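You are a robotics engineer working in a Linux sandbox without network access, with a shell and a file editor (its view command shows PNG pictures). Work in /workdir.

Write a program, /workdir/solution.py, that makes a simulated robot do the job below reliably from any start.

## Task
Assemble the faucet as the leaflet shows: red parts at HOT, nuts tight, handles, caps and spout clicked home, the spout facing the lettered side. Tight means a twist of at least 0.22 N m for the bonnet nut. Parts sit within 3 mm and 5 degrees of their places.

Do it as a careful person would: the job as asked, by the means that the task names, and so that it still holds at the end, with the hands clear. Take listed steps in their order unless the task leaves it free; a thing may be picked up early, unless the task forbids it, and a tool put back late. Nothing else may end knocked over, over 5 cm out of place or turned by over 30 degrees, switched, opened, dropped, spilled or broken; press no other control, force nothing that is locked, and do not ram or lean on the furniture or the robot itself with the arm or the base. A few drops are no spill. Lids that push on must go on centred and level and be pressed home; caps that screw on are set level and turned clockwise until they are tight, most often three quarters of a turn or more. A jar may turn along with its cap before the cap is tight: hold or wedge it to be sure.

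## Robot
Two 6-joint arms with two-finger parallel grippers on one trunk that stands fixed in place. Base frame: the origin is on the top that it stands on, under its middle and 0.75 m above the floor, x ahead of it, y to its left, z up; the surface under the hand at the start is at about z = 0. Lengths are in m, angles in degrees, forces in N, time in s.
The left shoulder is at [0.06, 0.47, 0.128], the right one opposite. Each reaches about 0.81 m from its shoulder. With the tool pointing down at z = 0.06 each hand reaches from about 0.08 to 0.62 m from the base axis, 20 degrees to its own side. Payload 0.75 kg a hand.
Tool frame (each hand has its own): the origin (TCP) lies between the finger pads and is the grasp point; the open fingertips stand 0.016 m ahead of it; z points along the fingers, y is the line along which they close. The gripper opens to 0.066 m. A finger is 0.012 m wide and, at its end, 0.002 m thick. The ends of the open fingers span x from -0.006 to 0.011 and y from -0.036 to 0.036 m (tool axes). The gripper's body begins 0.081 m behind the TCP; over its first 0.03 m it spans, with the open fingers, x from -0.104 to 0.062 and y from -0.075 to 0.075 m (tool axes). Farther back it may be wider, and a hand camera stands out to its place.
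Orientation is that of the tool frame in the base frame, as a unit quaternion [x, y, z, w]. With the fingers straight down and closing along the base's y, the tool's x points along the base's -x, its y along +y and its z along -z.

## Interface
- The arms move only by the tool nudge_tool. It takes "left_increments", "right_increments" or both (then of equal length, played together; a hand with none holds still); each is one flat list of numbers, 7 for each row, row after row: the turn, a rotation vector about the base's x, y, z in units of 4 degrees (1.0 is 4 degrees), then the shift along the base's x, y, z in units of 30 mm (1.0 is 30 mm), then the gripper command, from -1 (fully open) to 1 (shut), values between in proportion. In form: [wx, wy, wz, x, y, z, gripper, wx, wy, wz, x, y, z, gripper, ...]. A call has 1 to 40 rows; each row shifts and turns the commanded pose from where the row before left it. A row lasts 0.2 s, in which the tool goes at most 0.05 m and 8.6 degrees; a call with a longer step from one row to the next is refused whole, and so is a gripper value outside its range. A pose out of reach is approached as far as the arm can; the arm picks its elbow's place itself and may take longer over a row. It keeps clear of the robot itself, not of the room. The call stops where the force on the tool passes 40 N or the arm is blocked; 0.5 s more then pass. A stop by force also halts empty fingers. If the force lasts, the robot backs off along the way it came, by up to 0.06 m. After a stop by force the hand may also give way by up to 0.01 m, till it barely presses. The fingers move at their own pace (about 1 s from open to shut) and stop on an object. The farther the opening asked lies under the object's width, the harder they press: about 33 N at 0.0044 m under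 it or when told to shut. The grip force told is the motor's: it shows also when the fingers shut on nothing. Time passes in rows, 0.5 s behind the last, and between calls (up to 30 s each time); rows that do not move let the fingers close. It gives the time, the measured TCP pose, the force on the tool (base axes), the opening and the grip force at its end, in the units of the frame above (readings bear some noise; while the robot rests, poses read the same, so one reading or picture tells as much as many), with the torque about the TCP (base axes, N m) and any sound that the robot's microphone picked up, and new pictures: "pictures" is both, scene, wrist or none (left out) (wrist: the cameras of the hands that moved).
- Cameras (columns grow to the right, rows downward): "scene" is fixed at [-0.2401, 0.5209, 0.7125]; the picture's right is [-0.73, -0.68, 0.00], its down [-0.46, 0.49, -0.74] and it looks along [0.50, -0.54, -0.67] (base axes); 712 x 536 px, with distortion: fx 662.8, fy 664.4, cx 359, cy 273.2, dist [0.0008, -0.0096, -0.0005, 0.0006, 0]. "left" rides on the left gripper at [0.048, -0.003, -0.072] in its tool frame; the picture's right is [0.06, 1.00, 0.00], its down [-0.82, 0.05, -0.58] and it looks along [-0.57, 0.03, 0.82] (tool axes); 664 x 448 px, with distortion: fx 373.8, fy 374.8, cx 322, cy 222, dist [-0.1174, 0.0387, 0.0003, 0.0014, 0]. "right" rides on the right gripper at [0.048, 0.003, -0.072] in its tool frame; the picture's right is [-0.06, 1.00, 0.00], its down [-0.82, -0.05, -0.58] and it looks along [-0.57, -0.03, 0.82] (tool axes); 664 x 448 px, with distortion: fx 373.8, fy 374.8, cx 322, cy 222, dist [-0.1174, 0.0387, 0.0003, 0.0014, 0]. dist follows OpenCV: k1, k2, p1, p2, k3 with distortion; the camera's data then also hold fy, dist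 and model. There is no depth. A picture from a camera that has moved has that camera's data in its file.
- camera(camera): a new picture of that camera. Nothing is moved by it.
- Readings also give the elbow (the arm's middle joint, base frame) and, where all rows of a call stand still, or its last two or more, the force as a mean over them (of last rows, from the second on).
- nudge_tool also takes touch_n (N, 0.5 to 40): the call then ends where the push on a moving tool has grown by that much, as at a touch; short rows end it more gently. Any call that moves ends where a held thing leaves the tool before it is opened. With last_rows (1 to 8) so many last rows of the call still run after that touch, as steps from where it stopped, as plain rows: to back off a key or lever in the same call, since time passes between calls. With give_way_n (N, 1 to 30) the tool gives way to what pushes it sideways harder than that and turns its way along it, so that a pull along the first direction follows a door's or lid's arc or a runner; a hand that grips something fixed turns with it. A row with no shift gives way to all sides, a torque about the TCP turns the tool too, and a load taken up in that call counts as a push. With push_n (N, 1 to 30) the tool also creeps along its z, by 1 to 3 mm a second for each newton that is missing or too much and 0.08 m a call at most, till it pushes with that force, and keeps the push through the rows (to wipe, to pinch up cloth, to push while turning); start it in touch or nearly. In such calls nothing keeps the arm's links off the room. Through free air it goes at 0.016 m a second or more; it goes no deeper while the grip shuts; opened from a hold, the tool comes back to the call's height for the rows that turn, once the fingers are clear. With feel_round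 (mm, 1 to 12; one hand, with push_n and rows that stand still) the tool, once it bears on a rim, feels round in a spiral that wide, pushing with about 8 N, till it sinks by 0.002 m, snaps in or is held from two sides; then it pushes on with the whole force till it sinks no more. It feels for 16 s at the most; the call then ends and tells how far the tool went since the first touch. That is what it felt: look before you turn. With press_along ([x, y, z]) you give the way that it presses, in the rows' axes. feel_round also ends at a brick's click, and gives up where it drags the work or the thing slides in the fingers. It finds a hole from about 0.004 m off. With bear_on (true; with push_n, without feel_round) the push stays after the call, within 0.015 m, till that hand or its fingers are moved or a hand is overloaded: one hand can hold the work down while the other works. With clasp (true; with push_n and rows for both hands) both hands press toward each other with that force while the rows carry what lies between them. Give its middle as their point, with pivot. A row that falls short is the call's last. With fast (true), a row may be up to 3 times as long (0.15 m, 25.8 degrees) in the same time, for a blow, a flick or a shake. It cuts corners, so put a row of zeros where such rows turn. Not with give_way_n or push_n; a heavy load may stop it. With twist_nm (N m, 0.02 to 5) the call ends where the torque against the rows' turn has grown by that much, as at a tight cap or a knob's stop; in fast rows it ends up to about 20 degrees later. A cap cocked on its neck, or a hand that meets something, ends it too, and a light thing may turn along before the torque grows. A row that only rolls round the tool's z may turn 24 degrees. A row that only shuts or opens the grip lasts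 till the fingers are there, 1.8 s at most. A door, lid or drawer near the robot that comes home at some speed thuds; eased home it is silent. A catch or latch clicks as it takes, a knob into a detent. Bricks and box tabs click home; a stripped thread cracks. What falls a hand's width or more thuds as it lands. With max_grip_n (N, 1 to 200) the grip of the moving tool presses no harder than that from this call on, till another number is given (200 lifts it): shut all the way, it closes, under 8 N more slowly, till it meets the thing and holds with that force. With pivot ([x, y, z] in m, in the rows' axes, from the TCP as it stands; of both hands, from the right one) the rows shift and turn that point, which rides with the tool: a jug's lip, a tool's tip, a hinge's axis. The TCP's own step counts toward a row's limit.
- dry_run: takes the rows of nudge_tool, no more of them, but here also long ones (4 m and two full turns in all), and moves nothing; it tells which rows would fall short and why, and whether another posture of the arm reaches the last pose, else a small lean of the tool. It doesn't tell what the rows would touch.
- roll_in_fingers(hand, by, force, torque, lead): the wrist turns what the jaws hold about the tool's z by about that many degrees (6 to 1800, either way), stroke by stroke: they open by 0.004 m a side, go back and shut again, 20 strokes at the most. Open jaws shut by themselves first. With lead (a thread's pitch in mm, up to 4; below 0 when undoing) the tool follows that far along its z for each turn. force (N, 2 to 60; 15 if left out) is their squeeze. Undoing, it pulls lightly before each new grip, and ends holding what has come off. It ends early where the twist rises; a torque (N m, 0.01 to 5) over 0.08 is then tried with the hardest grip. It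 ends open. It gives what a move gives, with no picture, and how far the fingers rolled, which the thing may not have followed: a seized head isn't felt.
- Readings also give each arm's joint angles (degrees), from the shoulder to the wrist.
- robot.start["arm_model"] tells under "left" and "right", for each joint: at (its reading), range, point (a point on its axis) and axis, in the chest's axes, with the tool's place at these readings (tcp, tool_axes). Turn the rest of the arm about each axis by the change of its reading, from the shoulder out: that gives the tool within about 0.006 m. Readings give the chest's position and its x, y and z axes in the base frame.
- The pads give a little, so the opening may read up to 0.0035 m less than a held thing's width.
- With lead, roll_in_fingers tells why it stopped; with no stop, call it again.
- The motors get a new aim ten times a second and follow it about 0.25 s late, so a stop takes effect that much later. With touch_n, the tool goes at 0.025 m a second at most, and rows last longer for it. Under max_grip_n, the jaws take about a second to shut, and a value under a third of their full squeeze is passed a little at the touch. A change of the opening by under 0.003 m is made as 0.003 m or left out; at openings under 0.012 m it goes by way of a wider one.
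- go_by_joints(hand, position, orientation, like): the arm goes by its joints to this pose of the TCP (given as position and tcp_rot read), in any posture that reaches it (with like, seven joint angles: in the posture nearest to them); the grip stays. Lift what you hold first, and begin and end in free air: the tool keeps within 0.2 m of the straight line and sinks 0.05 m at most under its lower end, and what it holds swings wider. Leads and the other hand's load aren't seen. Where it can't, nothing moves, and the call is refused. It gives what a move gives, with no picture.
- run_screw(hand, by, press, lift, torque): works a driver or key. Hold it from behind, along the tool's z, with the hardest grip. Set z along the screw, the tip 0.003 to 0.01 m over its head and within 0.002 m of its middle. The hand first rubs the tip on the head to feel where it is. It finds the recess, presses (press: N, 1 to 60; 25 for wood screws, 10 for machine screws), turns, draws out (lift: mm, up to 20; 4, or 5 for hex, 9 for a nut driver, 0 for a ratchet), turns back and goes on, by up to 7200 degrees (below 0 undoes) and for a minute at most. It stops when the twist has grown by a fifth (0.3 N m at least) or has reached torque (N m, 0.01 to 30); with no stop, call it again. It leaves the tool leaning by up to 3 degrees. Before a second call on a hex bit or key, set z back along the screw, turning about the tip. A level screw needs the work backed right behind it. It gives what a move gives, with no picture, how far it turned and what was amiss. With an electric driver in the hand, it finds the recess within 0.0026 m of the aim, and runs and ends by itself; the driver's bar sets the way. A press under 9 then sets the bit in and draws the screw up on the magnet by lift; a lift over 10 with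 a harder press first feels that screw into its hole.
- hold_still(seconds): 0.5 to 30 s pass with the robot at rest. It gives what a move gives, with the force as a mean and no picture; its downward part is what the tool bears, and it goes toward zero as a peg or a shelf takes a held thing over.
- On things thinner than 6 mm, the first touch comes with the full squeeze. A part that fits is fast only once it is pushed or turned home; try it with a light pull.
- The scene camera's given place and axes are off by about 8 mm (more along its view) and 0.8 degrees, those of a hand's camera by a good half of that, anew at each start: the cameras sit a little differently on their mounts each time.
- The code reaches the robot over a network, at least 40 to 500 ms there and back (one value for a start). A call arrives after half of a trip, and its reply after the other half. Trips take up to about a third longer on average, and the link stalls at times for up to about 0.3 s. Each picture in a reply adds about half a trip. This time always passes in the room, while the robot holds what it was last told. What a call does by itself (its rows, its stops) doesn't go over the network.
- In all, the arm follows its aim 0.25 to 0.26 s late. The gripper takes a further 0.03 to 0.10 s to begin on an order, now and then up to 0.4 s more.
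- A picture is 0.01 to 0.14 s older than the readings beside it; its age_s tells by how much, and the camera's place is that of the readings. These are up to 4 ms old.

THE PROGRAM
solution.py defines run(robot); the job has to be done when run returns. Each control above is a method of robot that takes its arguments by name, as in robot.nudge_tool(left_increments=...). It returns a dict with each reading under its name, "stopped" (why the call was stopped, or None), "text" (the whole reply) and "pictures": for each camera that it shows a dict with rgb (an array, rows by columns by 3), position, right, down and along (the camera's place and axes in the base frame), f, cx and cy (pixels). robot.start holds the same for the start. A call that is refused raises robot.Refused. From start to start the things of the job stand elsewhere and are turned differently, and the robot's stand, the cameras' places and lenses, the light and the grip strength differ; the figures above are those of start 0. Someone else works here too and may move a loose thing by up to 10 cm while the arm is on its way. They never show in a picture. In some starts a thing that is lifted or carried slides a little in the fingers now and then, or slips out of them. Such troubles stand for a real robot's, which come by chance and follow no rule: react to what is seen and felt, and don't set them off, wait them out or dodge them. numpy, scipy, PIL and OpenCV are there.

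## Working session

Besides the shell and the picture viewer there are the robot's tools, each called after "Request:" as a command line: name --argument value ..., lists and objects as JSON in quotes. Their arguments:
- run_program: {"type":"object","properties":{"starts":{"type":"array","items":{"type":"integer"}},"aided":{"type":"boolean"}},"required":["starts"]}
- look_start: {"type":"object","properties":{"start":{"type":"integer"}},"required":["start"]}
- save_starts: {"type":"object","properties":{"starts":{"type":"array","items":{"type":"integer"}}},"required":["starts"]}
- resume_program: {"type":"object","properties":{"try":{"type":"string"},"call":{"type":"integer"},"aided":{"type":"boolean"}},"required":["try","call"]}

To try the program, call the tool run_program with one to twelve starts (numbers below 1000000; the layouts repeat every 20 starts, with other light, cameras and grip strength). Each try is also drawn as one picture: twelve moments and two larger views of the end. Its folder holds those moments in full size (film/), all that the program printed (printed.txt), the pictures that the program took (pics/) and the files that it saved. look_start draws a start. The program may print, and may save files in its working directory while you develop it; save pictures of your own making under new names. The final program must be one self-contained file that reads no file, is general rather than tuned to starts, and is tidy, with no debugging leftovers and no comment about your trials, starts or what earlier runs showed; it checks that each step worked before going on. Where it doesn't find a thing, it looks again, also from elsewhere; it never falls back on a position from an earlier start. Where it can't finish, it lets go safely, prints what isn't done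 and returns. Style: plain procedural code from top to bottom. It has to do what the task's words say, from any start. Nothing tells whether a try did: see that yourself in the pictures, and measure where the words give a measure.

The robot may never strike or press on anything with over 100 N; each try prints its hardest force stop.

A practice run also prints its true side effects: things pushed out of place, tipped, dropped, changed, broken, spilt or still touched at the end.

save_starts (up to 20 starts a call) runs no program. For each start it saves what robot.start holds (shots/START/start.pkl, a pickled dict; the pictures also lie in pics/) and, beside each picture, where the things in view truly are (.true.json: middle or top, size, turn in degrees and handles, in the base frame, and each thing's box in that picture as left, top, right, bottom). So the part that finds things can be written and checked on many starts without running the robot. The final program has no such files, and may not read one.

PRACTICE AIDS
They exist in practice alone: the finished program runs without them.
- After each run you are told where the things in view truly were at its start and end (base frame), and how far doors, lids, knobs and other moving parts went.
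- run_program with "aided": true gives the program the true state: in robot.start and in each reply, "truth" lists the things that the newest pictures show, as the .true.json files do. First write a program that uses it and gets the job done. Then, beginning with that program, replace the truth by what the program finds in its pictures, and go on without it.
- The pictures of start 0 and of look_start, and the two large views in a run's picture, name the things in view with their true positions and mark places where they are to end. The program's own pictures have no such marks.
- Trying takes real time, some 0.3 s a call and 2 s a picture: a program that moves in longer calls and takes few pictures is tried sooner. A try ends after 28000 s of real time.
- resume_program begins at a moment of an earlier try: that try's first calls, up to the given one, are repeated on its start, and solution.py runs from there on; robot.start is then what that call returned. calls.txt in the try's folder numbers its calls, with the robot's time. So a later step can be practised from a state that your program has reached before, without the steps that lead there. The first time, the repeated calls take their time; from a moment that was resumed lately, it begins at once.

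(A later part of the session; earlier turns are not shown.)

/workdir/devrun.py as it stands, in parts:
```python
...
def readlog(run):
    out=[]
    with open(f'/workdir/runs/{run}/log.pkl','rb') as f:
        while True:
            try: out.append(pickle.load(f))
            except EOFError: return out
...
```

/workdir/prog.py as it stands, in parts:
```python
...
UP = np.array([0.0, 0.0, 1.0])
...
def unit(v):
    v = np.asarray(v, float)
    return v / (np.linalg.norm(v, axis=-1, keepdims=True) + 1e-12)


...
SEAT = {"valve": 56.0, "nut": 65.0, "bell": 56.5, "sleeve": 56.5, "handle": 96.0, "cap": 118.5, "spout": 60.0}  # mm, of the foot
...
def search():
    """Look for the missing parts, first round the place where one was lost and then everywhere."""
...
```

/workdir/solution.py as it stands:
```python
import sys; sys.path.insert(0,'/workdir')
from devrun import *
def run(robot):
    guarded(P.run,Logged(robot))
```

```bash
cd /workdir && cat > tmp/t.py <<'E'
import sys,re; sys.path.insert(0,'/workdir')
from devrun import *
import collections
res=collections.defaultdict(list)
for run in ['025_start0','025_start1','025_start3','025_start5','025_start19']:
    L={d['n']:d for d in readlog(run)}; lines=open(f'runs/{run}/dev.txt').read().split('\n')
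    kind=None; last=None; ntry=0
    for l in lines:
        m=re.match(r'\[(\d+) t\d+\] +(\w+)',l)
        if not m: continue
        n,w=int(m[1]),m[2]
        if w=='PLAN': t=l.split(); k=[x for x in t if x in SEAT][0]; hand='left' if 'left' in t else 'right'; ntry=0; last=None
        if w=='STUCK': ntry+=1
        if w=='sink': last=(n,np.array(re.search(r'sink [\d.]+ \[(.*?)\]',l)[1].split(),float))
        if w=='RESULT' and last:
            d=L[last[0]]; R=Rotation.from_quat(d[hand+'_tcp_rot']).as_matrix(); y=unit(R[:,1]*[1,1,0]); f=np.cross(y,UP); e=last[1]
            res[k].append(f"{run[9:]}{hand[0]} fw{e[:3]@f:+.1f} lat{e[:3]@y:+.1f} z{e[2]:+.1f} p{e[3:]@y:+.1f} t{np.degrees(np.arcsin(R[:,2]@f)):+.0f} n{ntry} F{np.round(d[hand+'_contact_force']).astype(int)}"); last=None
for k,v in res.items(): print(k); print('   '+'\n   '.join(' | '.join(v[i:i+2]) for i in range(0,len(v),2)))
E
python3 - < tmp/t.py
```

```text
valve
   0l fw-0.2 lat-0.2 z-0.1 p-0.2 t+2 n0 F[-1 -1  9] | 0r fw-0.6 lat-0.2 z+1.8 p-0.3 t-9 n0 F[-1  3  2]
   1l fw+0.3 lat-0.2 z+0.4 p-0.3 t+17 n0 F[-2  0  8] | 1r fw-1.0 lat+0.1 z+0.9 p-0.2 t-4 n0 F[ 2  2 13]
   3l fw-0.1 lat+0.3 z-0.2 p-0.1 t+16 n1 F[ 2 -2 11] | 3r fw-0.9 lat-0.0 z+1.2 p-0.2 t+6 n0 F[4 6 3]
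   5l fw-0.0 lat-0.5 z+0.1 p+0.5 t+22 n0 F[ 4 -3 12] | 5r fw+0.2 lat-0.3 z-0.1 p+0.0 t+24 n0 F[ 1  0 15]
   19l fw-0.1 lat-0.2 z+1.6 p-0.0 t-2 n0 F[ 0  0 15] | 19r fw+0.2 lat-0.3 z+0.2 p-0.2 t+8 n0 F[ 0  1 13]
nut
   0l fw+0.4 lat-0.1 z-1.1 p-0.2 t+2 n0 F[ 0  0 10] | 0r fw-0.0 lat+0.1 z-0.8 p+0.2 t+14 n1 F[4 7 6]
   1l fw-0.7 lat-0.4 z-0.5 p-0.1 t+16 n1 F[ 1 -2  4] | 1r fw-0.0 lat-0.4 z-1.3 p-0.2 t+10 n0 F[2 2 5]
   3l fw-1.4 lat-1.2 z+0.8 p-0.1 t+16 n2 F[ 1 -6  2] | 3r fw-0.3 lat-0.1 z-0.5 p-0.2 t+11 n0 F[4 4 2]
   5l fw+0.1 lat-0.2 z-0.3 p+0.1 t+16 n1 F[ 2 -6  9] | 5r fw-0.0 lat+0.0 z-1.6 p-0.3 t-10 n0 F[ 2  0 14]
   19l fw+0.0 lat-0.0 z-1.0 p-0.3 t+0 n0 F[1 0 6] | 19r fw-0.4 lat-0.1 z+2.3 p-0.2 t+10 n0 F[2 4 3]
sleeve
   0r fw+1.3 lat-0.6 z+0.3 p-0.6 t-13 n0 F[2 6 2] | 1r fw-3.2 lat-1.4 z+0.2 p+0.2 t+9 n2 F[-1  2 14]
   3r fw-3.0 lat-0.1 z+0.3 p+0.7 t+10 n0 F[ 1  0 13] | 5r fw-0.2 lat+0.6 z-2.0 p+0.1 t-6 n1 F[-2 -4  0]
   19r fw-1.3 lat+1.3 z+0.7 p+0.4 t+12 n2 F[-1  3 12]
bell
   0l fw-1.0 lat-0.3 z+1.0 p-0.3 t+2 n1 F[ 3 -4  7] | 0r fw-1.0 lat+0.4 z+0.3 p-0.2 t+9 n0 F[-1  0  6]
   1l fw-0.3 lat-0.6 z+0.4 p-0.2 t+14 n0 F[ 1 -1  9] | 1r fw-0.8 lat+0.7 z+0.3 p+0.1 t+7 n2 F[-2  0  6]
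   3l fw-0.1 lat-0.2 z+0.3 p+0.1 t+11 n1 F[ 1 -4 12] | 3r fw-0.7 lat+0.6 z+0.8 p+0.2 t+10 n0 F[-3 -1  7]
   5l fw-0.2 lat-0.2 z+0.3 p-0.0 t+13 n1 F[-2  1  9] | 5r fw+0.8 lat+1.5 z-0.7 p-0.3 t-17 n2 F[-4 -3  9]
   19l fw-0.1 lat+0.6 z+1.0 p-0.1 t-1 n0 F[ 0  4 12] | 19r fw-0.3 lat-0.7 z-0.3 p+0.2 t+25 n1 F[ 3  3 14]
handle
   0l fw+2.4 lat+0.4 z-3.7 p-0.2 t-0 n0 F[  8 -14  19] | 0r fw-0.5 lat+1.0 z+0.0 p+0.2 t+19 n2 F[13 19 25]
   1r fw+0.5 lat-0.3 z+0.6 p+0.0 t+19 n0 F[13 18 22] | 1r fw+0.1 lat-0.2 z-0.6 p-0.5 t+2 n0 F[ 6  6 20]
   3l fw-0.1 lat+0.6 z+0.4 p-0.2 t+18 n0 F[ 13 -17  20] | 3r fw+0.0 lat-0.0 z+0.5 p+0.0 t+9 n0 F[ 8 10 26]
   5r fw-0.1 lat-0.1 z+0.7 p+0.3 t+19 n0 F[15 22 16] | 5r fw-0.6 lat+0.5 z+0.4 p-0.0 t-1 n0 F[-1  0 18]
   19l fw+0.2 lat+0.7 z+0.2 p-0.1 t+14 n0 F[ 13 -16  24] | 19r fw+0.2 lat-0.7 z+0.1 p-0.1 t+13 n0 F[15 17 22]
cap
   0r fw-0.6 lat-0.5 z+0.3 p+0.1 t+25 n0 F[ 2  8 12] | 0r fw-0.6 lat+0.1 z-0.1 p-0.1 t-2 n0 F[ 2  3 12]
   5r fw-0.0 lat+0.3 z+0.1 p+0.1 t+14 n0 F[ 2  4 17] | 5r fw-0.3 lat+0.2 z-0.5 p+0.0 t-1 n0 F[ 1  3 20]
   19l fw-0.0 lat+0.1 z-0.2 p-0.1 t+3 n0 F[ 4 -4  9] | 19r fw-0.4 lat-0.3 z-0.3 p-0.0 t+8 n0 F[ 7  9 14]
spout
   0r fw-0.9 lat+3.4 z-1.8 p+3.1 t+25 n0 F[-2 11 14] | 5r fw+3.6 lat-0.5 z-4.1 p-3.1 t-15 n3 F[-6  2 18]
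   5r fw+0.3 lat+0.3 z-0.9 p-0.5 t-5 n0 F[ 1  2 19]
```

```bash
cd /workdir; wc -l src/*.py; cat build.sh; cat src/10_geom.py src/20_arm.py
```

```text
   90 src/10_geom.py
  236 src/20_arm.py
  141 src/30_see.py
  164 src/40_body.py
  129 src/45_parts.py
  174 src/50_paths.py
   38 src/55_calib.py
  224 src/60_find.py
  167 src/65_plan.py
  167 src/70_grasp.py
  180 src/75_mount.py
  167 src/90_main.py
 1877 total
#!/bin/bash
cd /workdir; cat src/[0-9]*.py > prog.py
if [ "$1" = final ]; then grep -v '#dev$' prog.py > solution.py; fi
from types import SimpleNamespace

import cv2
import numpy as np
from scipy.spatial.transform import Rotation

MM = 0.001
UP = np.array([0.0, 0.0, 1.0])
HANDS = ("left", "right")
SIDE = {"left": 1, "right": -1}
S = SimpleNamespace()  # what the program knows about the robot and the work


class Trouble(Exception):
    """A step did not work; another attempt may mend it."""


# ---------------------------------------------------------------- geometry

def unit(v):
    v = np.asarray(v, float)
    return v / (np.linalg.norm(v, axis=-1, keepdims=True) + 1e-12)


def spin(axis, degrees):
    """Rotation matrix about an axis."""
    x, y, z = unit(axis)
    k = np.array([[0, -z, y], [z, 0, -x], [-y, x, 0]])
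    a = np.radians(degrees)
    return np.eye(3) + np.sin(a) * k + (1 - np.cos(a)) * k @ k


def pose(position, rotation=np.eye(3)):
    T = np.eye(4)
    T[:3, :3], T[:3, 3] = rotation, position
    return T


def inverse(T):
    return pose(-T[:3, :3].T @ T[:3, 3], T[:3, :3].T)


def apply(T, points):
    return np.asarray(points) @ T[:3, :3].T + T[:3, 3]


def shifted(T, offset):
    return pose(T[:3, 3] + offset, T[:3, :3])


def twist(x):
    """Pose from a shift and a rotation vector."""
    return pose(x[:3], Rotation.from_rotvec(x[3:]).as_matrix())


def difference(A, B):
    """Shift and rotation vector, in base axes, that lead from pose A to pose B."""
    return np.r_[B[:3, 3] - A[:3, 3], Rotation.from_matrix(B[:3, :3] @ A[:3, :3].T).as_rotvec()]


def nudged(T, x):
    """T shifted, and turned about its own origin, in base axes."""
    return pose(T[:3, 3] + x[:3], Rotation.from_rotvec(x[3:]).as_matrix() @ T[:3, :3])


def angle(a, b):
    return np.degrees(np.arccos(np.clip(unit(a) @ unit(b), -1, 1)))


def swing(a, b):
    """The smallest rotation that turns direction a into direction b."""
    axis = np.cross(a, b)
    if np.linalg.norm(axis) < 1e-9:
        axis = np.cross(a, [0.3, 0.9, 0.1])
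    return spin(axis, angle(a, b))


def heading(v):
    return np.degrees(np.arctan2(v[1], v[0]))


def wrapped(degrees, period=360.0):
    return (degrees + period / 2) % period - period / 2


def facing(yaw, pitch=0.0):
    """Tool pointing down with its camera looking along yaw; pitch raises the fingers that way."""
    return spin(UP, yaw) @ spin([0, 1, 0], 180.0 - pitch)


# ---------------------------------------------------------------- the arms

JOINTS = [0, 1, 3, 4, 5, 6]
LAG = np.radians([0.14, 1.0, 0.33, 0.15, 0.21, 0.14])  # how far each joint trails its command
EFFORT = np.radians([0.7, 0.6, 0.8, 1.5, 1.2, 1.5]) ** -2  # reluctance to use each joint for a fine correction
STIFFNESS = np.array([43.0, 265.0, 227.0, 10.4, 37.0, 10.4])  # N m per radian
LIMITS = np.radians([[-60, 75.5], [-100, 69], [20, 174], [-102, 102], [13, 123], [-170, 170]])
CRANK = np.arctan2(0.0595, 0.3)  # the elbow's offset from the upper arm's line
OPEN = 0.066


def load_arm(start, hand):
    """Joint axes, limits and camera mount of one arm, with an empty calibration."""
    model, chest = start["arm_model"][hand], np.array(start["chest position"])
    axes = unit(np.array(model["axis"])[JOINTS])
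    tool = Rotation.from_matrix(np.array(model["tool_axes"]).T).as_matrix()
    cross = np.array([[[0, -z, y], [z, 0, -x], [-y, x, 0]] for x, y, z in axes])
    picture = start["pictures"][hand]
    camera = np.array([picture["right"], picture["down"], picture["along"]]).T
    arm = SimpleNamespace(
        zero=np.radians(model["at"])[JOINTS], limits=np.radians(model["range"])[JOINTS],
        points=np.array(model["point"])[JOINTS] + chest, axes=axes, cross=cross, square=cross @ cross,
        tool=pose(np.array(model["tcp"]) + chest, tool), error=np.zeros(12), lead=np.zeros(6),
        opening=OPEN, held=None, grip=np.eye(4))
    arm.q = arm.zero.copy()
    arm.mount = inverse(arm.tool) @ pose(picture["position"], Rotation.from_matrix(camera).as_matrix())
    return arm


def forward(hand, q):
    """Tool pose at joint angles q, and a point on and the direction of each joint's axis."""
    arm = S.arm[hand]
    a = (q - arm.zero)[:, None, None]
    turns = np.eye(3) + np.sin(a) * arm.cross + (1 - np.cos(a)) * arm.square
    R, t = np.eye(3), np.zeros(3)
    points, axes = np.empty((6, 3)), np.empty((6, 3))
    for i in range(6):
        points[i], axes[i] = R @ arm.points[i] + t, R @ arm.axes[i]
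        R = R @ turns[i]
        t = points[i] - R @ arm.points[i]
    return pose(t, R) @ arm.tool, points, axes


def jacobian(T, points, axes):
    return np.r_[np.cross(axes, T[:3, 3] - points).T, axes.T]


def tool_pose(hand, q=None):
    """Where the tool truly is when the joints read q."""
    arm = S.arm[hand]
    return forward(hand, (arm.q if q is None else q) + arm.error[:6])[0]


def camera_mount(hand):
    arm = S.arm[hand]
    return arm.mount @ twist(arm.error[6:])


def solve_arm(hand, T, near):
    """Joint readings near the given ones that truly put the tool at T; None if there are none."""
    arm = S.arm[hand]
    q = near + arm.error[:6]
    for _ in range(25):
        F, points, axes = forward(hand, q)
        miss = difference(F, T)
        if np.abs(miss).max() < 2e-5:
            q = q - arm.error[:6]
            inside = (q > arm.limits[:, 0] + 0.05) & (q < arm.limits[:, 1] - 0.05)
            return q if inside.all() and q[2] > np.radians(20) else None
        J = jacobian(F, points, axes)
        step = np.linalg.solve(J.T @ J + 1e-5 * np.eye(6), J.T @ miss)
        q = q + step * min(1.0, 0.5 / np.abs(step).max())
    return None


def postures(hand, poses):
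    """For a stack of tool poses: joint readings with the elbow up, which of them the arm can take, elbows and wrists."""
    arm = S.arm[hand]
    shoulder, sense = arm.points[1], arm.axes[0, 2]
    upper, fore, tool = np.linalg.norm(np.diff([shoulder, arm.points[2], arm.points[4], arm.tool[:3, 3]], axis=0), axis=1)
    wrist = poses[:, :3, 3] - tool * poses[:, :3, 2]
    x, y, z = (wrist - shoulder).T
    bearing, slope, span = np.arctan2(y, x), np.arctan2(np.hypot(x, y), z), np.sqrt(x * x + y * y + z * z)
    first = slope - np.arccos(np.clip((upper ** 2 + span ** 2 - fore ** 2) / (2 * upper * span), -1, 1))
    second = slope + np.arccos(np.clip((fore ** 2 + span ** 2 - upper ** 2) / (2 * fore * span), -1, 1))
    elbow = shoulder + upper * np.c_[np.sin(first) * np.cos(bearing), np.sin(first) * np.sin(bearing), np.cos(first)]
    M = Rotation.from_euler("ZY", np.c_[bearing, second]).as_matrix().transpose(0, 2, 1) @ poses[:, :3, :3]
    q = np.c_[sense * bearing, first - CRANK, second - first + CRANK, sense * np.arctan2(M[:, 1, 2], M[:, 0, 2]),
              np.arccos(np.clip(M[:, 2, 2], -1, 1)), sense * np.arctan2(M[:, 2, 1], -M[:, 2, 0])] - arm.error[:6]
    return q, (span < 0.598) & (q > LIMITS[:, 0]).all(1) & (q < LIMITS[:, 1]).all(1), elbow, wrist


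def posture(hand, T):
    """Joint readings for one tool pose; None if it is out of reach."""
    q, possible = postures(hand, T[None])[:2]
    return q[0] if possible[0] else None


def take_readings(reply):
    """Refine each arm's rounded joint angles with its finer position reading."""
    S.reply = reply
    for hand, arm in S.arm.items():
        q = np.radians(reply[hand + "_joint angles"])[JOINTS]
        T = pose(reply[hand + "_position"], Rotation.from_quat(reply[hand + "_tcp_rot"]).as_matrix())
        F, points, axes = forward(hand, q)
        J, weight = jacobian(F, points, axes), np.array([30.0, 30.0, 30.0, 0.7, 0.7, 0.7])
        arm.q = q + np.linalg.solve(J.T * weight @ J + np.eye(6), J.T * weight @ difference(F, T))
        arm.width = reply[hand + "_grip_width"]


def grip_value(hand):
    return float(np.clip(1 - 2 * S.arm[hand].opening / OPEN, -1, 1))


def send(hand, commands, **options):
    """Run joint commands as rows; the arm's lead keeps account of how far its command lies ahead of it."""
    arm = S.arm[hand]
    command = arm.q + arm.lead
    for first in range(0, len(commands), 40):
        rows = []
        for goal in commands[first:first + 40]:
            step = difference(forward(hand, command)[0], forward(hand, goal)[0])
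            rows += [*(np.degrees(step[3:]) / 4), *(step[:3] / 0.03), grip_value(hand)]
            command = goal
        reply = S.robot.nudge_tool(**{hand + "_increments": [float(x) for x in rows]}, **options)
        take_readings(reply)
        if "out of reach" in reply["text"] and not reply["stopped"]:
            reply["stopped"] = "out of reach"
        arm.lead = np.zeros(6) if reply["stopped"] else command - arm.q
        if reply["stopped"]:
            break
    check_grip(hand)
    return reply


def check_grip(hand):
    """Notice when a part has slipped out of the fingers."""
    arm = S.arm[hand]
    part = arm.held
    if part is not None and (arm.width < 3 * MM or "left the" in (S.reply["stopped"] or "")):
        part.pose, arm.held = tool_pose(hand) @ arm.grip, None
        forget(part)
        raise Trouble("the %s slipped out of the fingers" % name_of(part))


def play(hand, path, contact=False, force=0.0, **options):
    """Follow a path of joint readings, each command leading its joint by the friction lag, and press down with a force."""
    arm = S.arm[hand]
    q, lead, commands = arm.q, np.clip(arm.lead, -LAG, LAG), []
    if np.abs(arm.lead - lead).max() > np.radians(0.5) and not force:
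        commands = swept(hand, q + arm.lead, q + lead)
    load = jacobian(*forward(hand, q + arm.error[:6]))[2] * -force / STIFFNESS
    for goal in path:
        lead = np.clip(lead + 8 * (goal - q), -LAG, LAG)
        commands.append(goal + lead + load)
        q = goal
    reply = send(hand, commands, **options)
    if not contact:
        arm.lead = np.clip(arm.lead, -LAG, LAG)
        if reply["stopped"]:
            raise Trouble("the %s arm was stopped" % hand)
    return reply


def stay(hand, rows=1, **options):
    """Keep the arm's command as it is."""
    arm = S.arm[hand]
    return send(hand, [arm.q + arm.lead] * rows, **options)


def felt(hand):
    return np.array(S.reply.get(hand + "_mean force", S.reply[hand + "_contact_force"]))


def relax(hand):
    """Take the load off the arm where it stands."""
    arm = S.arm[hand]
    return send(hand, swept(hand, arm.q + arm.lead, arm.q))


def straight(hand, A, B, near, step=0.02, turn=5.0):
    """Joint readings along the straight line from pose A to pose B; None if it leaves the reach."""
    d = difference(A, B)
    count = int(max(1, np.ceil(np.linalg.norm(d[:3]) / step), np.ceil(np.degrees(np.linalg.norm(d[3:])) / turn)))
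    path = []
    for k in range(1, count + 1):
        near = solve_arm(hand, nudged(A, d * k / count), near)
        if near is None:
            return None
        path.append(near)
    return path


def swept(hand, start, goal):
    """Joint readings evenly spaced from start to goal, each within a row of the one before."""
    poses = [forward(hand, q)[0] for q in np.linspace(start, goal, 7)]
    steps = np.array([difference(A, B) for A, B in zip(poses, poses[1:])])
    rows = 6 * max(np.linalg.norm(steps[:, :3], axis=1).max() / 0.03, np.linalg.norm(steps[:, 3:], axis=1).max() / 0.1)
    return list(np.linspace(start, goal, int(rows) + 2)[1:])


def glide(hand, T, step=0.02, turn=5.0, **options):
    """Move the tool in a straight line to T."""
    path = straight(hand, tool_pose(hand), T, S.arm[hand].q, step, turn)
    if path is None:
        raise Trouble("a place is out of the %s arm's reach" % hand)
    return play(hand, path, **options)


def settle(hand, T, within=0.7 * MM, height=1.5 * MM, point=np.zeros(3), tries=10):
    """Correct the pose until the given point of the tool lies where T puts it, sparing the stiff joints."""
    arm = S.arm[hand]
    for _ in range(tries):
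        now, joints, axes = forward(hand, arm.q + arm.error[:6])
        miss = difference(now @ pose(point), T @ pose(point))
        if np.hypot(*miss[:2]) < within and abs(miss[2]) < height and np.linalg.norm(miss[3:]) < np.radians(1.2):
            return True
        scale = 1 / np.array([within, within, 1.5 * height, 0.025, 0.025, 0.025])
        J, miss = jacobian(now @ pose(point), joints, axes) * scale[:, None], miss * scale
        change = np.zeros(6)
        for moving in (slice(None), None):
            if moving is None:
                moving = np.abs(change) > np.radians(0.05)
            A, change = J[:, moving], np.zeros(6)
            change[moving] = np.linalg.solve(A.T @ A + np.diag(EFFORT[moving]), A.T @ miss)
        play(hand, swept(hand, arm.q, arm.q + change))
    return False


def set_fingers(hand, opening, **options):
    """Open or shut the fingers with the arm at rest."""
    arm = S.arm[hand]
    arm.opening = opening
    return stay(hand, 3, **options)
```

```bash
cd /workdir; cat src/75_mount.py src/90_main.py
```

```text
# ---------------------------------------------------------------- mounting parts on the body

ENTRY = {"valve": 76, "nut": 110, "bell": 110, "sleeve": 80, "handle": 110, "cap": 122.5, "spout": 80}  # mm: the foot first meets something
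CLICKS = {"handle": 27, "cap": 24, "spout": 30}  # the hardest push, in N, on the parts that click home
TIP = np.array([2.3, 0.0, 16.3]) * MM  # the end of the shut fingers


def hide_held(view):
    """A copy of the view in which what the hand holds counts as covered."""
    arm = S.arm[view.hand]
    view = SimpleNamespace(**vars(view))
    if arm.held is not None:
        eye = apply(inverse(view.tool @ arm.grip), view.camera[:3, 3])
        pixels = project(view, apply(view.tool @ arm.grip, part_edges(arm.held.kind, arm.held.colour, eye)[:, :3]))
        hull = [cv2.convexHull(np.clip(pixels, -2000, 2000).astype(np.int32))]
        view.covered = cv2.polylines(cv2.fillPoly(view.covered.copy(), hull, 255), hull, True, 255, 9)
    return view


def see_body(view):
    """Correct the body's place, which a push or a person may have changed; whether the view shows it."""
    view = hide_held(view)
    guesses = [S.body] + [guess for guess in [label_guess(view)] if guess is not None]
    fits = [fit_body(view, guess, reaches, (0.01, 0.01, 1e-4, 1e-3, 1e-3, 0.05))
            for guess in guesses for reaches in ((4, 3, 3), (20, 14, 9, 5, 3, 3))]
    match, share, body = max(fits, key=lambda fit: fit[1] * fit[0].tried)
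    say("body", round(share, 2), match.tried, dpose(S.body, body))  #dev
    if share < 0.35 or share * match.tried < 25:
        shot("nobody", view, [body_outline(view)])  #dev
        return False
    for part in S.parts:
        if part.boss is not None:
            part.pose = body @ inverse(S.body) @ part.pose
    S.body = body
    return True


def find_body(hand):
    """Look for the body from higher up."""
    for x, y in ((0, 0.05), (0, -0.03), (0.07, 0.12), (-0.07, 0.12)):
        view = look_at(hand, apply(S.body, [x, y * SIDE[hand], 0.04]), 0, 0.3)
        if view is not None and see_body(view):
            return
    raise Trouble("the faucet body is not to be seen")


def hover(hand, place):
    """Hold the part centred over a place, given in the body's frame; gives the tool pose that seats it there."""
    arm = S.arm[hand]
    kind = arm.held.kind
    lift = (ENTRY[kind] + 12 - SEAT[kind]) * MM * UP
    place = inverse(S.body) @ best_turn(hand, [S.body @ place])
    for _ in range(5):
        T = S.body @ place @ inverse(arm.grip)
        travel(hand, shifted(T, lift))
        view = look(hand)
        see_held(hand, view)
        if not see_body(view):
            find_body(hand)
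            continue
        aimed, T = T, S.body @ place @ inverse(arm.grip)
        shot("hover", view, [body_outline(view), held_outline(view, hand)])  #dev
        if np.linalg.norm(apply(T, arm.grip[:3, 3]) - apply(aimed, arm.grip[:3, 3])) < 0.003:
            settle(hand, shifted(T, lift), 0.7 * MM, 4 * MM, arm.grip[:3, 3])
            return T
    raise Trouble("the %s cannot be brought over its place" % name_of(arm.held))


def sink(hand, T, hardest):
    """Lower the tool to T, leaning on it by degrees where it is held up; gives the height left and whether it clicked."""
    force, height = 0.0, tool_pose(hand)[2, 3] - T[2, 3]
    for _ in range(60):
        step = 0.001 if force else 0.004
        reply = glide(hand, shifted(T, max(height - step, -0.001) * UP), 0.003, contact=True, force=force)
        gained, height = height - (tool_pose(hand)[2, 3] - T[2, 3]), tool_pose(hand)[2, 3] - T[2, 3]
        say("   sink", force, err(hand, T), ft(hand))  #dev
        if reply.get("heard") == "snap":
            return height, True
        force = force + 3 if gained < 0.0012 or height < 0.001 else max(force - 3, 0.0)
        if reply["stopped"] or height < -0.004 or max(force, felt(hand)[2] - 6) > (hardest if height < 0.007 else 12):
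            break
    return height, False


def seat(hand, place, hardest):
    """Lower the held part onto a place on the body, press it with up to this force and let go."""
    arm = S.arm[hand]
    part, place = arm.held, inverse(S.body) @ place
    for offset in [(0, 0), (0, 0), (1.5, 0), (-1.5, 0), (0, 1.5), (0, -1.5)]:
        T = shifted(hover(hand, place), np.array([*offset, 0]) * MM)
        height, part.clicked = sink(hand, T, hardest)
        if part.clicked or height < (0.005 if part.kind in CLICKS else 0.0025):
            let_go(hand)
            return
        say("STUCK", height)  #dev
        relax(hand)
        glide(hand, shifted(T, (ENTRY[part.kind] + 12 - SEAT[part.kind]) * MM * UP), 0.008)
    raise Trouble("the %s does not go onto its place" % name_of(part))


def measure(part):
    """Look at a mounted part from two sides; gives its height over its seat, its lean and its turn."""
    home = seat_pose(part.kind, part.boss)
    target = apply(home, (STACKS[part.kind][-1][2] - 5 if part.kind != "spout" else 110) * MM * UP)
    hand = min(HANDS, key=lambda hand: np.linalg.norm(tool_pose(hand)[:3, 3] - target))
    yaw, distance = tool_yaw(tool_pose(hand)), 0.25 if part.kind == "spout" else 0.17
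    views = [look_at(hand, target, yaw + turn, distance, 10) for turn in (-35, 35)]
    views = [view for view in views if view is not None]
    if not views or not (see_body(views[-1]) or see_body(views[0])):
        raise Trouble("the %s cannot be checked" % name_of(part))
    home, fits = seat_pose(part.kind, part.boss), []
    for height in (0, 3, 6, 10, 15, 20):
        fits.append(new_part(part.kind, pose(home[:3, 3] + height * MM * UP, spin(UP, heading(part.pose[:3, 0]))), part.colour))
        fits[-1].share = fit_part(fits[-1], views, (8, 5, 3, 3), [1.5 * MM, 1.5 * MM, 4 * MM, 0.04, 0.04, 0.15])
    found = max(fits, key=lambda fit: fit.evidence)
    say("measure", name_of(part), round(found.share, 2), dpose(home, alike(part.kind, found.pose, home)), [round(f.evidence) for f in fits], seat_truth(part))  #dev
    for view in views: shot("measure", view, [outline(view, part.kind, part.colour, found.pose)])  #dev
    if found.share < 0.55 * SURE[part.kind] and not part.clicked:
        forget(part)
        raise Trouble("the %s is not on its place" % name_of(part))
    part.pose = alike(part.kind, found.pose, home)
    return part.pose[2, 3] - home[2, 3], angle(part.pose[:3, 2], UP), wrapped(heading(part.pose[:3, 0]) - heading(home[:3, 0]))


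def come_over(part, height, point, pitches, opening):
    """Bring a hand just over a mounted part; gives it and the pose that puts this point of the tool on the axis at this height."""
    for _ in range(3):
        home = seat_pose(part.kind, part.boss)
        tools = np.array([home @ pose(height * MM * UP, facing(yaw, pitch)) @ pose(-point)
                          for yaw in range(0, 360, 15) for pitch in pitches])
        costs = np.array([grasp_costs(hand, part, home, tools) + postures(hand, tools)[0][:, 5] ** 2 for hand in HANDS])
        if not np.isfinite(costs.min()):
            break
        k, turn = np.unravel_index(costs.argmin(), costs.shape)
        hand, grasp = HANDS[k], inverse(S.body) @ tools[turn]
        S.attempt = [(hand, tools[turn])]
        park(other_hand(hand))
        S.arm[hand].opening = opening
        travel(hand, shifted(tools[turn], 0.03 * UP))
        if see_body(look(hand)):
            return hand, S.body @ grasp
        find_body(hand)
    raise Trouble("no hand gets over the %s" % name_of(part))


def roll(part, height, by):
    """Roll the nut in the fingers; gives how far, and whether it ended at the torque that counts as tight."""
    hand, T = come_over(part, height + HOLD["nut"][0] + 1, PINCH * [0, 0, 1], [0], 0.056)
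    glide(hand, backed(T, 0.002), 0.008)
    settle(hand, T, 0.6 * MM, 1.2 * MM)
    reply = S.robot.roll_in_fingers(hand=hand, by=by, force=20, torque=0.3 if by > 0 else 0.5, lead=1.5 * np.sign(by))
    take_readings(reply)
    say("rolled", reply["fingers rolled"], reply["strokes"], err(hand, T), ft(hand))  #dev
    set_fingers(hand, 0.056)
    glide(hand, backed(T, 0.03))
    return abs(reply["fingers rolled"]), "rose to the torque" in (reply["stopped"] or "")


def tighten(part):
    """Roll the nut down until the twist has twice in a row risen to the torque asked for."""
    rolled, stops = 0.0, 0
    for _ in range(10):
        turned_by, tight = roll(part, max(4.6 - rolled / 240, 0), 360)
        rolled, stops = rolled + turned_by, (stops + 1 if turned_by < 45 else 1) * tight
        if stops == 2:
            return
    raise Trouble("the nut does not come tight")


def press(part):
    """Push a handle or a cap home with the shut fingertips."""
    hand, T = come_over(part, STACKS[part.kind][-1][2], TIP, range(-20, 21, 5), 0.0)
    glide(hand, shifted(T, 0.012 * UP))
    settle(hand, shifted(T, 0.012 * UP), 0.7 * MM, 3 * MM, TIP)
    part.clicked = sink(hand, T, 30)[1]
    relax(hand)
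    glide(hand, shifted(T, 0.04 * UP))
    set_fingers(hand, OPEN)


# ---------------------------------------------------------------- the job

STEPS = [("valve", "red", "hot"), ("valve", "blue", "cold"), ("nut", None, "hot"), ("nut", None, "cold"),
         ("sleeve", None, "middle"), ("bell", None, "hot"), ("bell", None, "cold"), ("handle", None, "hot"),
         ("handle", None, "cold"), ("cap", "red", "hot"), ("cap", "blue", "cold"), ("spout", None, "middle")]
NEAR = ((-0.11, 0.28, 0), (0.03, 0.28, 0), (0.16, 0.26, 0), (0.03, 0.13, -90), (0.03, 0.27, -90), (0.02, 0.41, -90))
WIDE = ((-0.12, 0.05, 0), (0.1, 0.05, 0), (-0.12, 0.12, -90), (0.14, 0.12, -90), (0.17, 0.3, -60), (0.1, 0.46, 0), (0.1, 0.44, 60))


def survey(targets):
    """Pictures of the table from above; each target is x, y and yaw in the body's frame, mirrored for the right hand."""
    views = []
    for hand in HANDS:
        park(other_hand(hand))
        S.arm[hand].opening = OPEN
        views += [look_at(hand, apply(S.body, [x, y * SIDE[hand], 0]), yaw * SIDE[hand], 0.36) for x, y, yaw in targets]
    return [view for view in views if view is not None]


def first_look():
    """Calibrate, and find the boards, the leaflet and the parts."""
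    calibrate()
    S.scenery = [solid(S.body @ pose([0, 0, 0.11]), [0.5, 0.6, 0.11]), solid(S.body @ pose([0.4, 0, 0.14]), [0.18, 0.4, 0.14])]
    views = survey(NEAR)
    for view in views:
        calibrate_body(place_camera(view))
    refine_calibration()
    views = [place_camera(view) for view in views]
    find_scenery(views)
    find_parts(views)
    say(calib_str()); say("missing", missing())  #dev


def search():
    """Look for the missing parts, first round the place where one was lost and then everywhere."""
    views = []
    if S.last_seen is not None:
        target = S.last_seen * [1, 1, 0]
        hand = "left" if target[1] > 0 else "right"
        park(other_hand(hand))
        S.arm[hand].opening = OPEN
        views = [view for view in (look_at(hand, target, yaw * SIDE[hand], 0.36) for yaw in (0, -90)) if view is not None]
        S.last_seen = None
        if views:
            find_parts(views)
    for targets in (NEAR, WIDE):
        if missing():
            views += survey(targets)
            find_parts(views)
    say("after search missing", missing())  #dev


def loose(kind, colour):
    return [part for part in S.parts if (part.kind, part.colour, part.boss) == (kind, colour, None)]


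def fetch(kind, colour, boss):
    """Get a part into a hand that can mount it, putting it down and taking it anew as often as that needs."""
    for _ in range(8):
        if not loose(kind, colour):
            search()
        moves = [(plan(part, boss), part) for part in loose(kind, colour)]
        moves = [(move, part) for move, part in moves if move is not None]
        if not moves:
            for part in loose(kind, colour):
                forget(part)
                S.phantoms.append(part)
            raise Trouble("no %s is found within reach" % kind)
        move, part = min(moves, key=lambda pair: pair[0].cost)
        say("PLAN", name_of(part), boss, move.hand, round(move.cost, 1), "tilt", round(angle((part.pose @ move.grasp)[:3, 2], -UP)), "at", (part.pose[:3, 3] * 1e3).round(), "to", None if move.stop is None else (move.stop[:3, 3] * 1e3).round())  #dev
        if not approach(part, move):
            continue
        take(part, move)
        if move.stop is None:
            return move.hand
        if kind == "spout" and move.stop[2, 2] > 0.9:
            seat(move.hand, move.stop, 6)
        else:
            put_down(move.hand, move.stop)
    raise Trouble("the %s cannot be brought to hand" % kind)


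def mount(kind, colour, boss):
    """Do one step of the leaflet, or what is left of it, and check it."""
    part = next((part for part in S.parts if (part.kind, part.boss) == (kind, boss)), None)
    if part is None:
        hand = fetch(kind, colour, boss)
        part = S.arm[hand].held
        seat(hand, shifted(seat_pose(kind, boss), 0.005 * (kind == "nut") * UP), CLICKS.get(kind, 6))
        part.boss = boss
    if kind == "nut":
        tighten(part)
    height, lean, turn = measure(part)
    if kind in ("handle", "cap") and not part.clicked and height < 0.007 and abs(turn) < 4:
        press(part)
        height, lean, turn = measure(part)
    say("RESULT", name_of(part), boss, part.clicked, round(height * 1e3, 1), round(lean, 1), round(turn, 1))  #dev
    if not part.clicked and (height > 0.0025 or lean > 4.5 or kind in CLICKS):
        if kind == "nut":
            roll(part, height / MM, -(5.5 - height / MM) * 240)
        part.boss = None
        raise Trouble("the %s does not sit right" % name_of(part))


def recover():
    """After trouble: bring the hands into free air, and set down what they still hold."""
    S.spoilt, S.attempt = S.spoilt + S.attempt, []
    for hand, arm in S.arm.items():
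        part = arm.held
        if part is None:
            if clearance(hand, [arm.q], obstacles(hand)) < 0.01:
                relax(hand)
                draw_back(hand)
            arm.opening = OPEN
            continue
        relax(hand)
        if clearance(hand, [arm.q], obstacles(hand)) < 0.005:
            glide(hand, shifted(tool_pose(hand), 0.03 * UP))
        part.pose = tool_pose(hand) @ arm.grip
        if part.kind == "spout":
            places = [S.holder @ pose(0.009 * UP, spin(UP, yaw)) for yaw in range(0, 360, 15)]
        else:
            places = [pose(point) for point in spots(part, 6) + roomy_spots(part, 6)]
        set_down(hand, best_turn(hand, places + lying(part), tippings(part.kind)), 0.03)
        forget(part)


def insist(action, *arguments):
    """Try an action until it works, recovering in between; gives the last trouble if it never does."""
    S.spoilt, trouble = [], None
    for _ in range(9):
        try:
            if trouble is not None:
                recover()
            action(*arguments)
            return None
        except (Trouble, S.robot.Refused) as error:
            trouble = error
            say("TROUBLE", error, where())  #dev
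    return trouble


def clear_away():
    """Leave both hands empty, open and well away from the work."""
    for hand in HANDS:
        S.arm[hand].opening = OPEN if S.arm[hand].held is None else 0.0
        park(hand)


def run(robot):
    begin(robot)
    trouble = insist(first_look)
    checkpoint("found")  #dev
    work(STEPS, trouble)


def work(left, trouble=None):
    while left and trouble is None:
        trouble = insist(mount, *left[0])
        if trouble is None:
            left = left[1:]
            checkpoint("step%d" % (len(STEPS) - len(left)))  #dev
    if left:
        insist(recover)
        print("Stopped, because %s. Not done: %s." % (trouble, ", ".join("%s (%s)" % (kind, boss) for kind, _, boss in left)))
    insist(clear_away)
    say("END", len(left))  #dev
```

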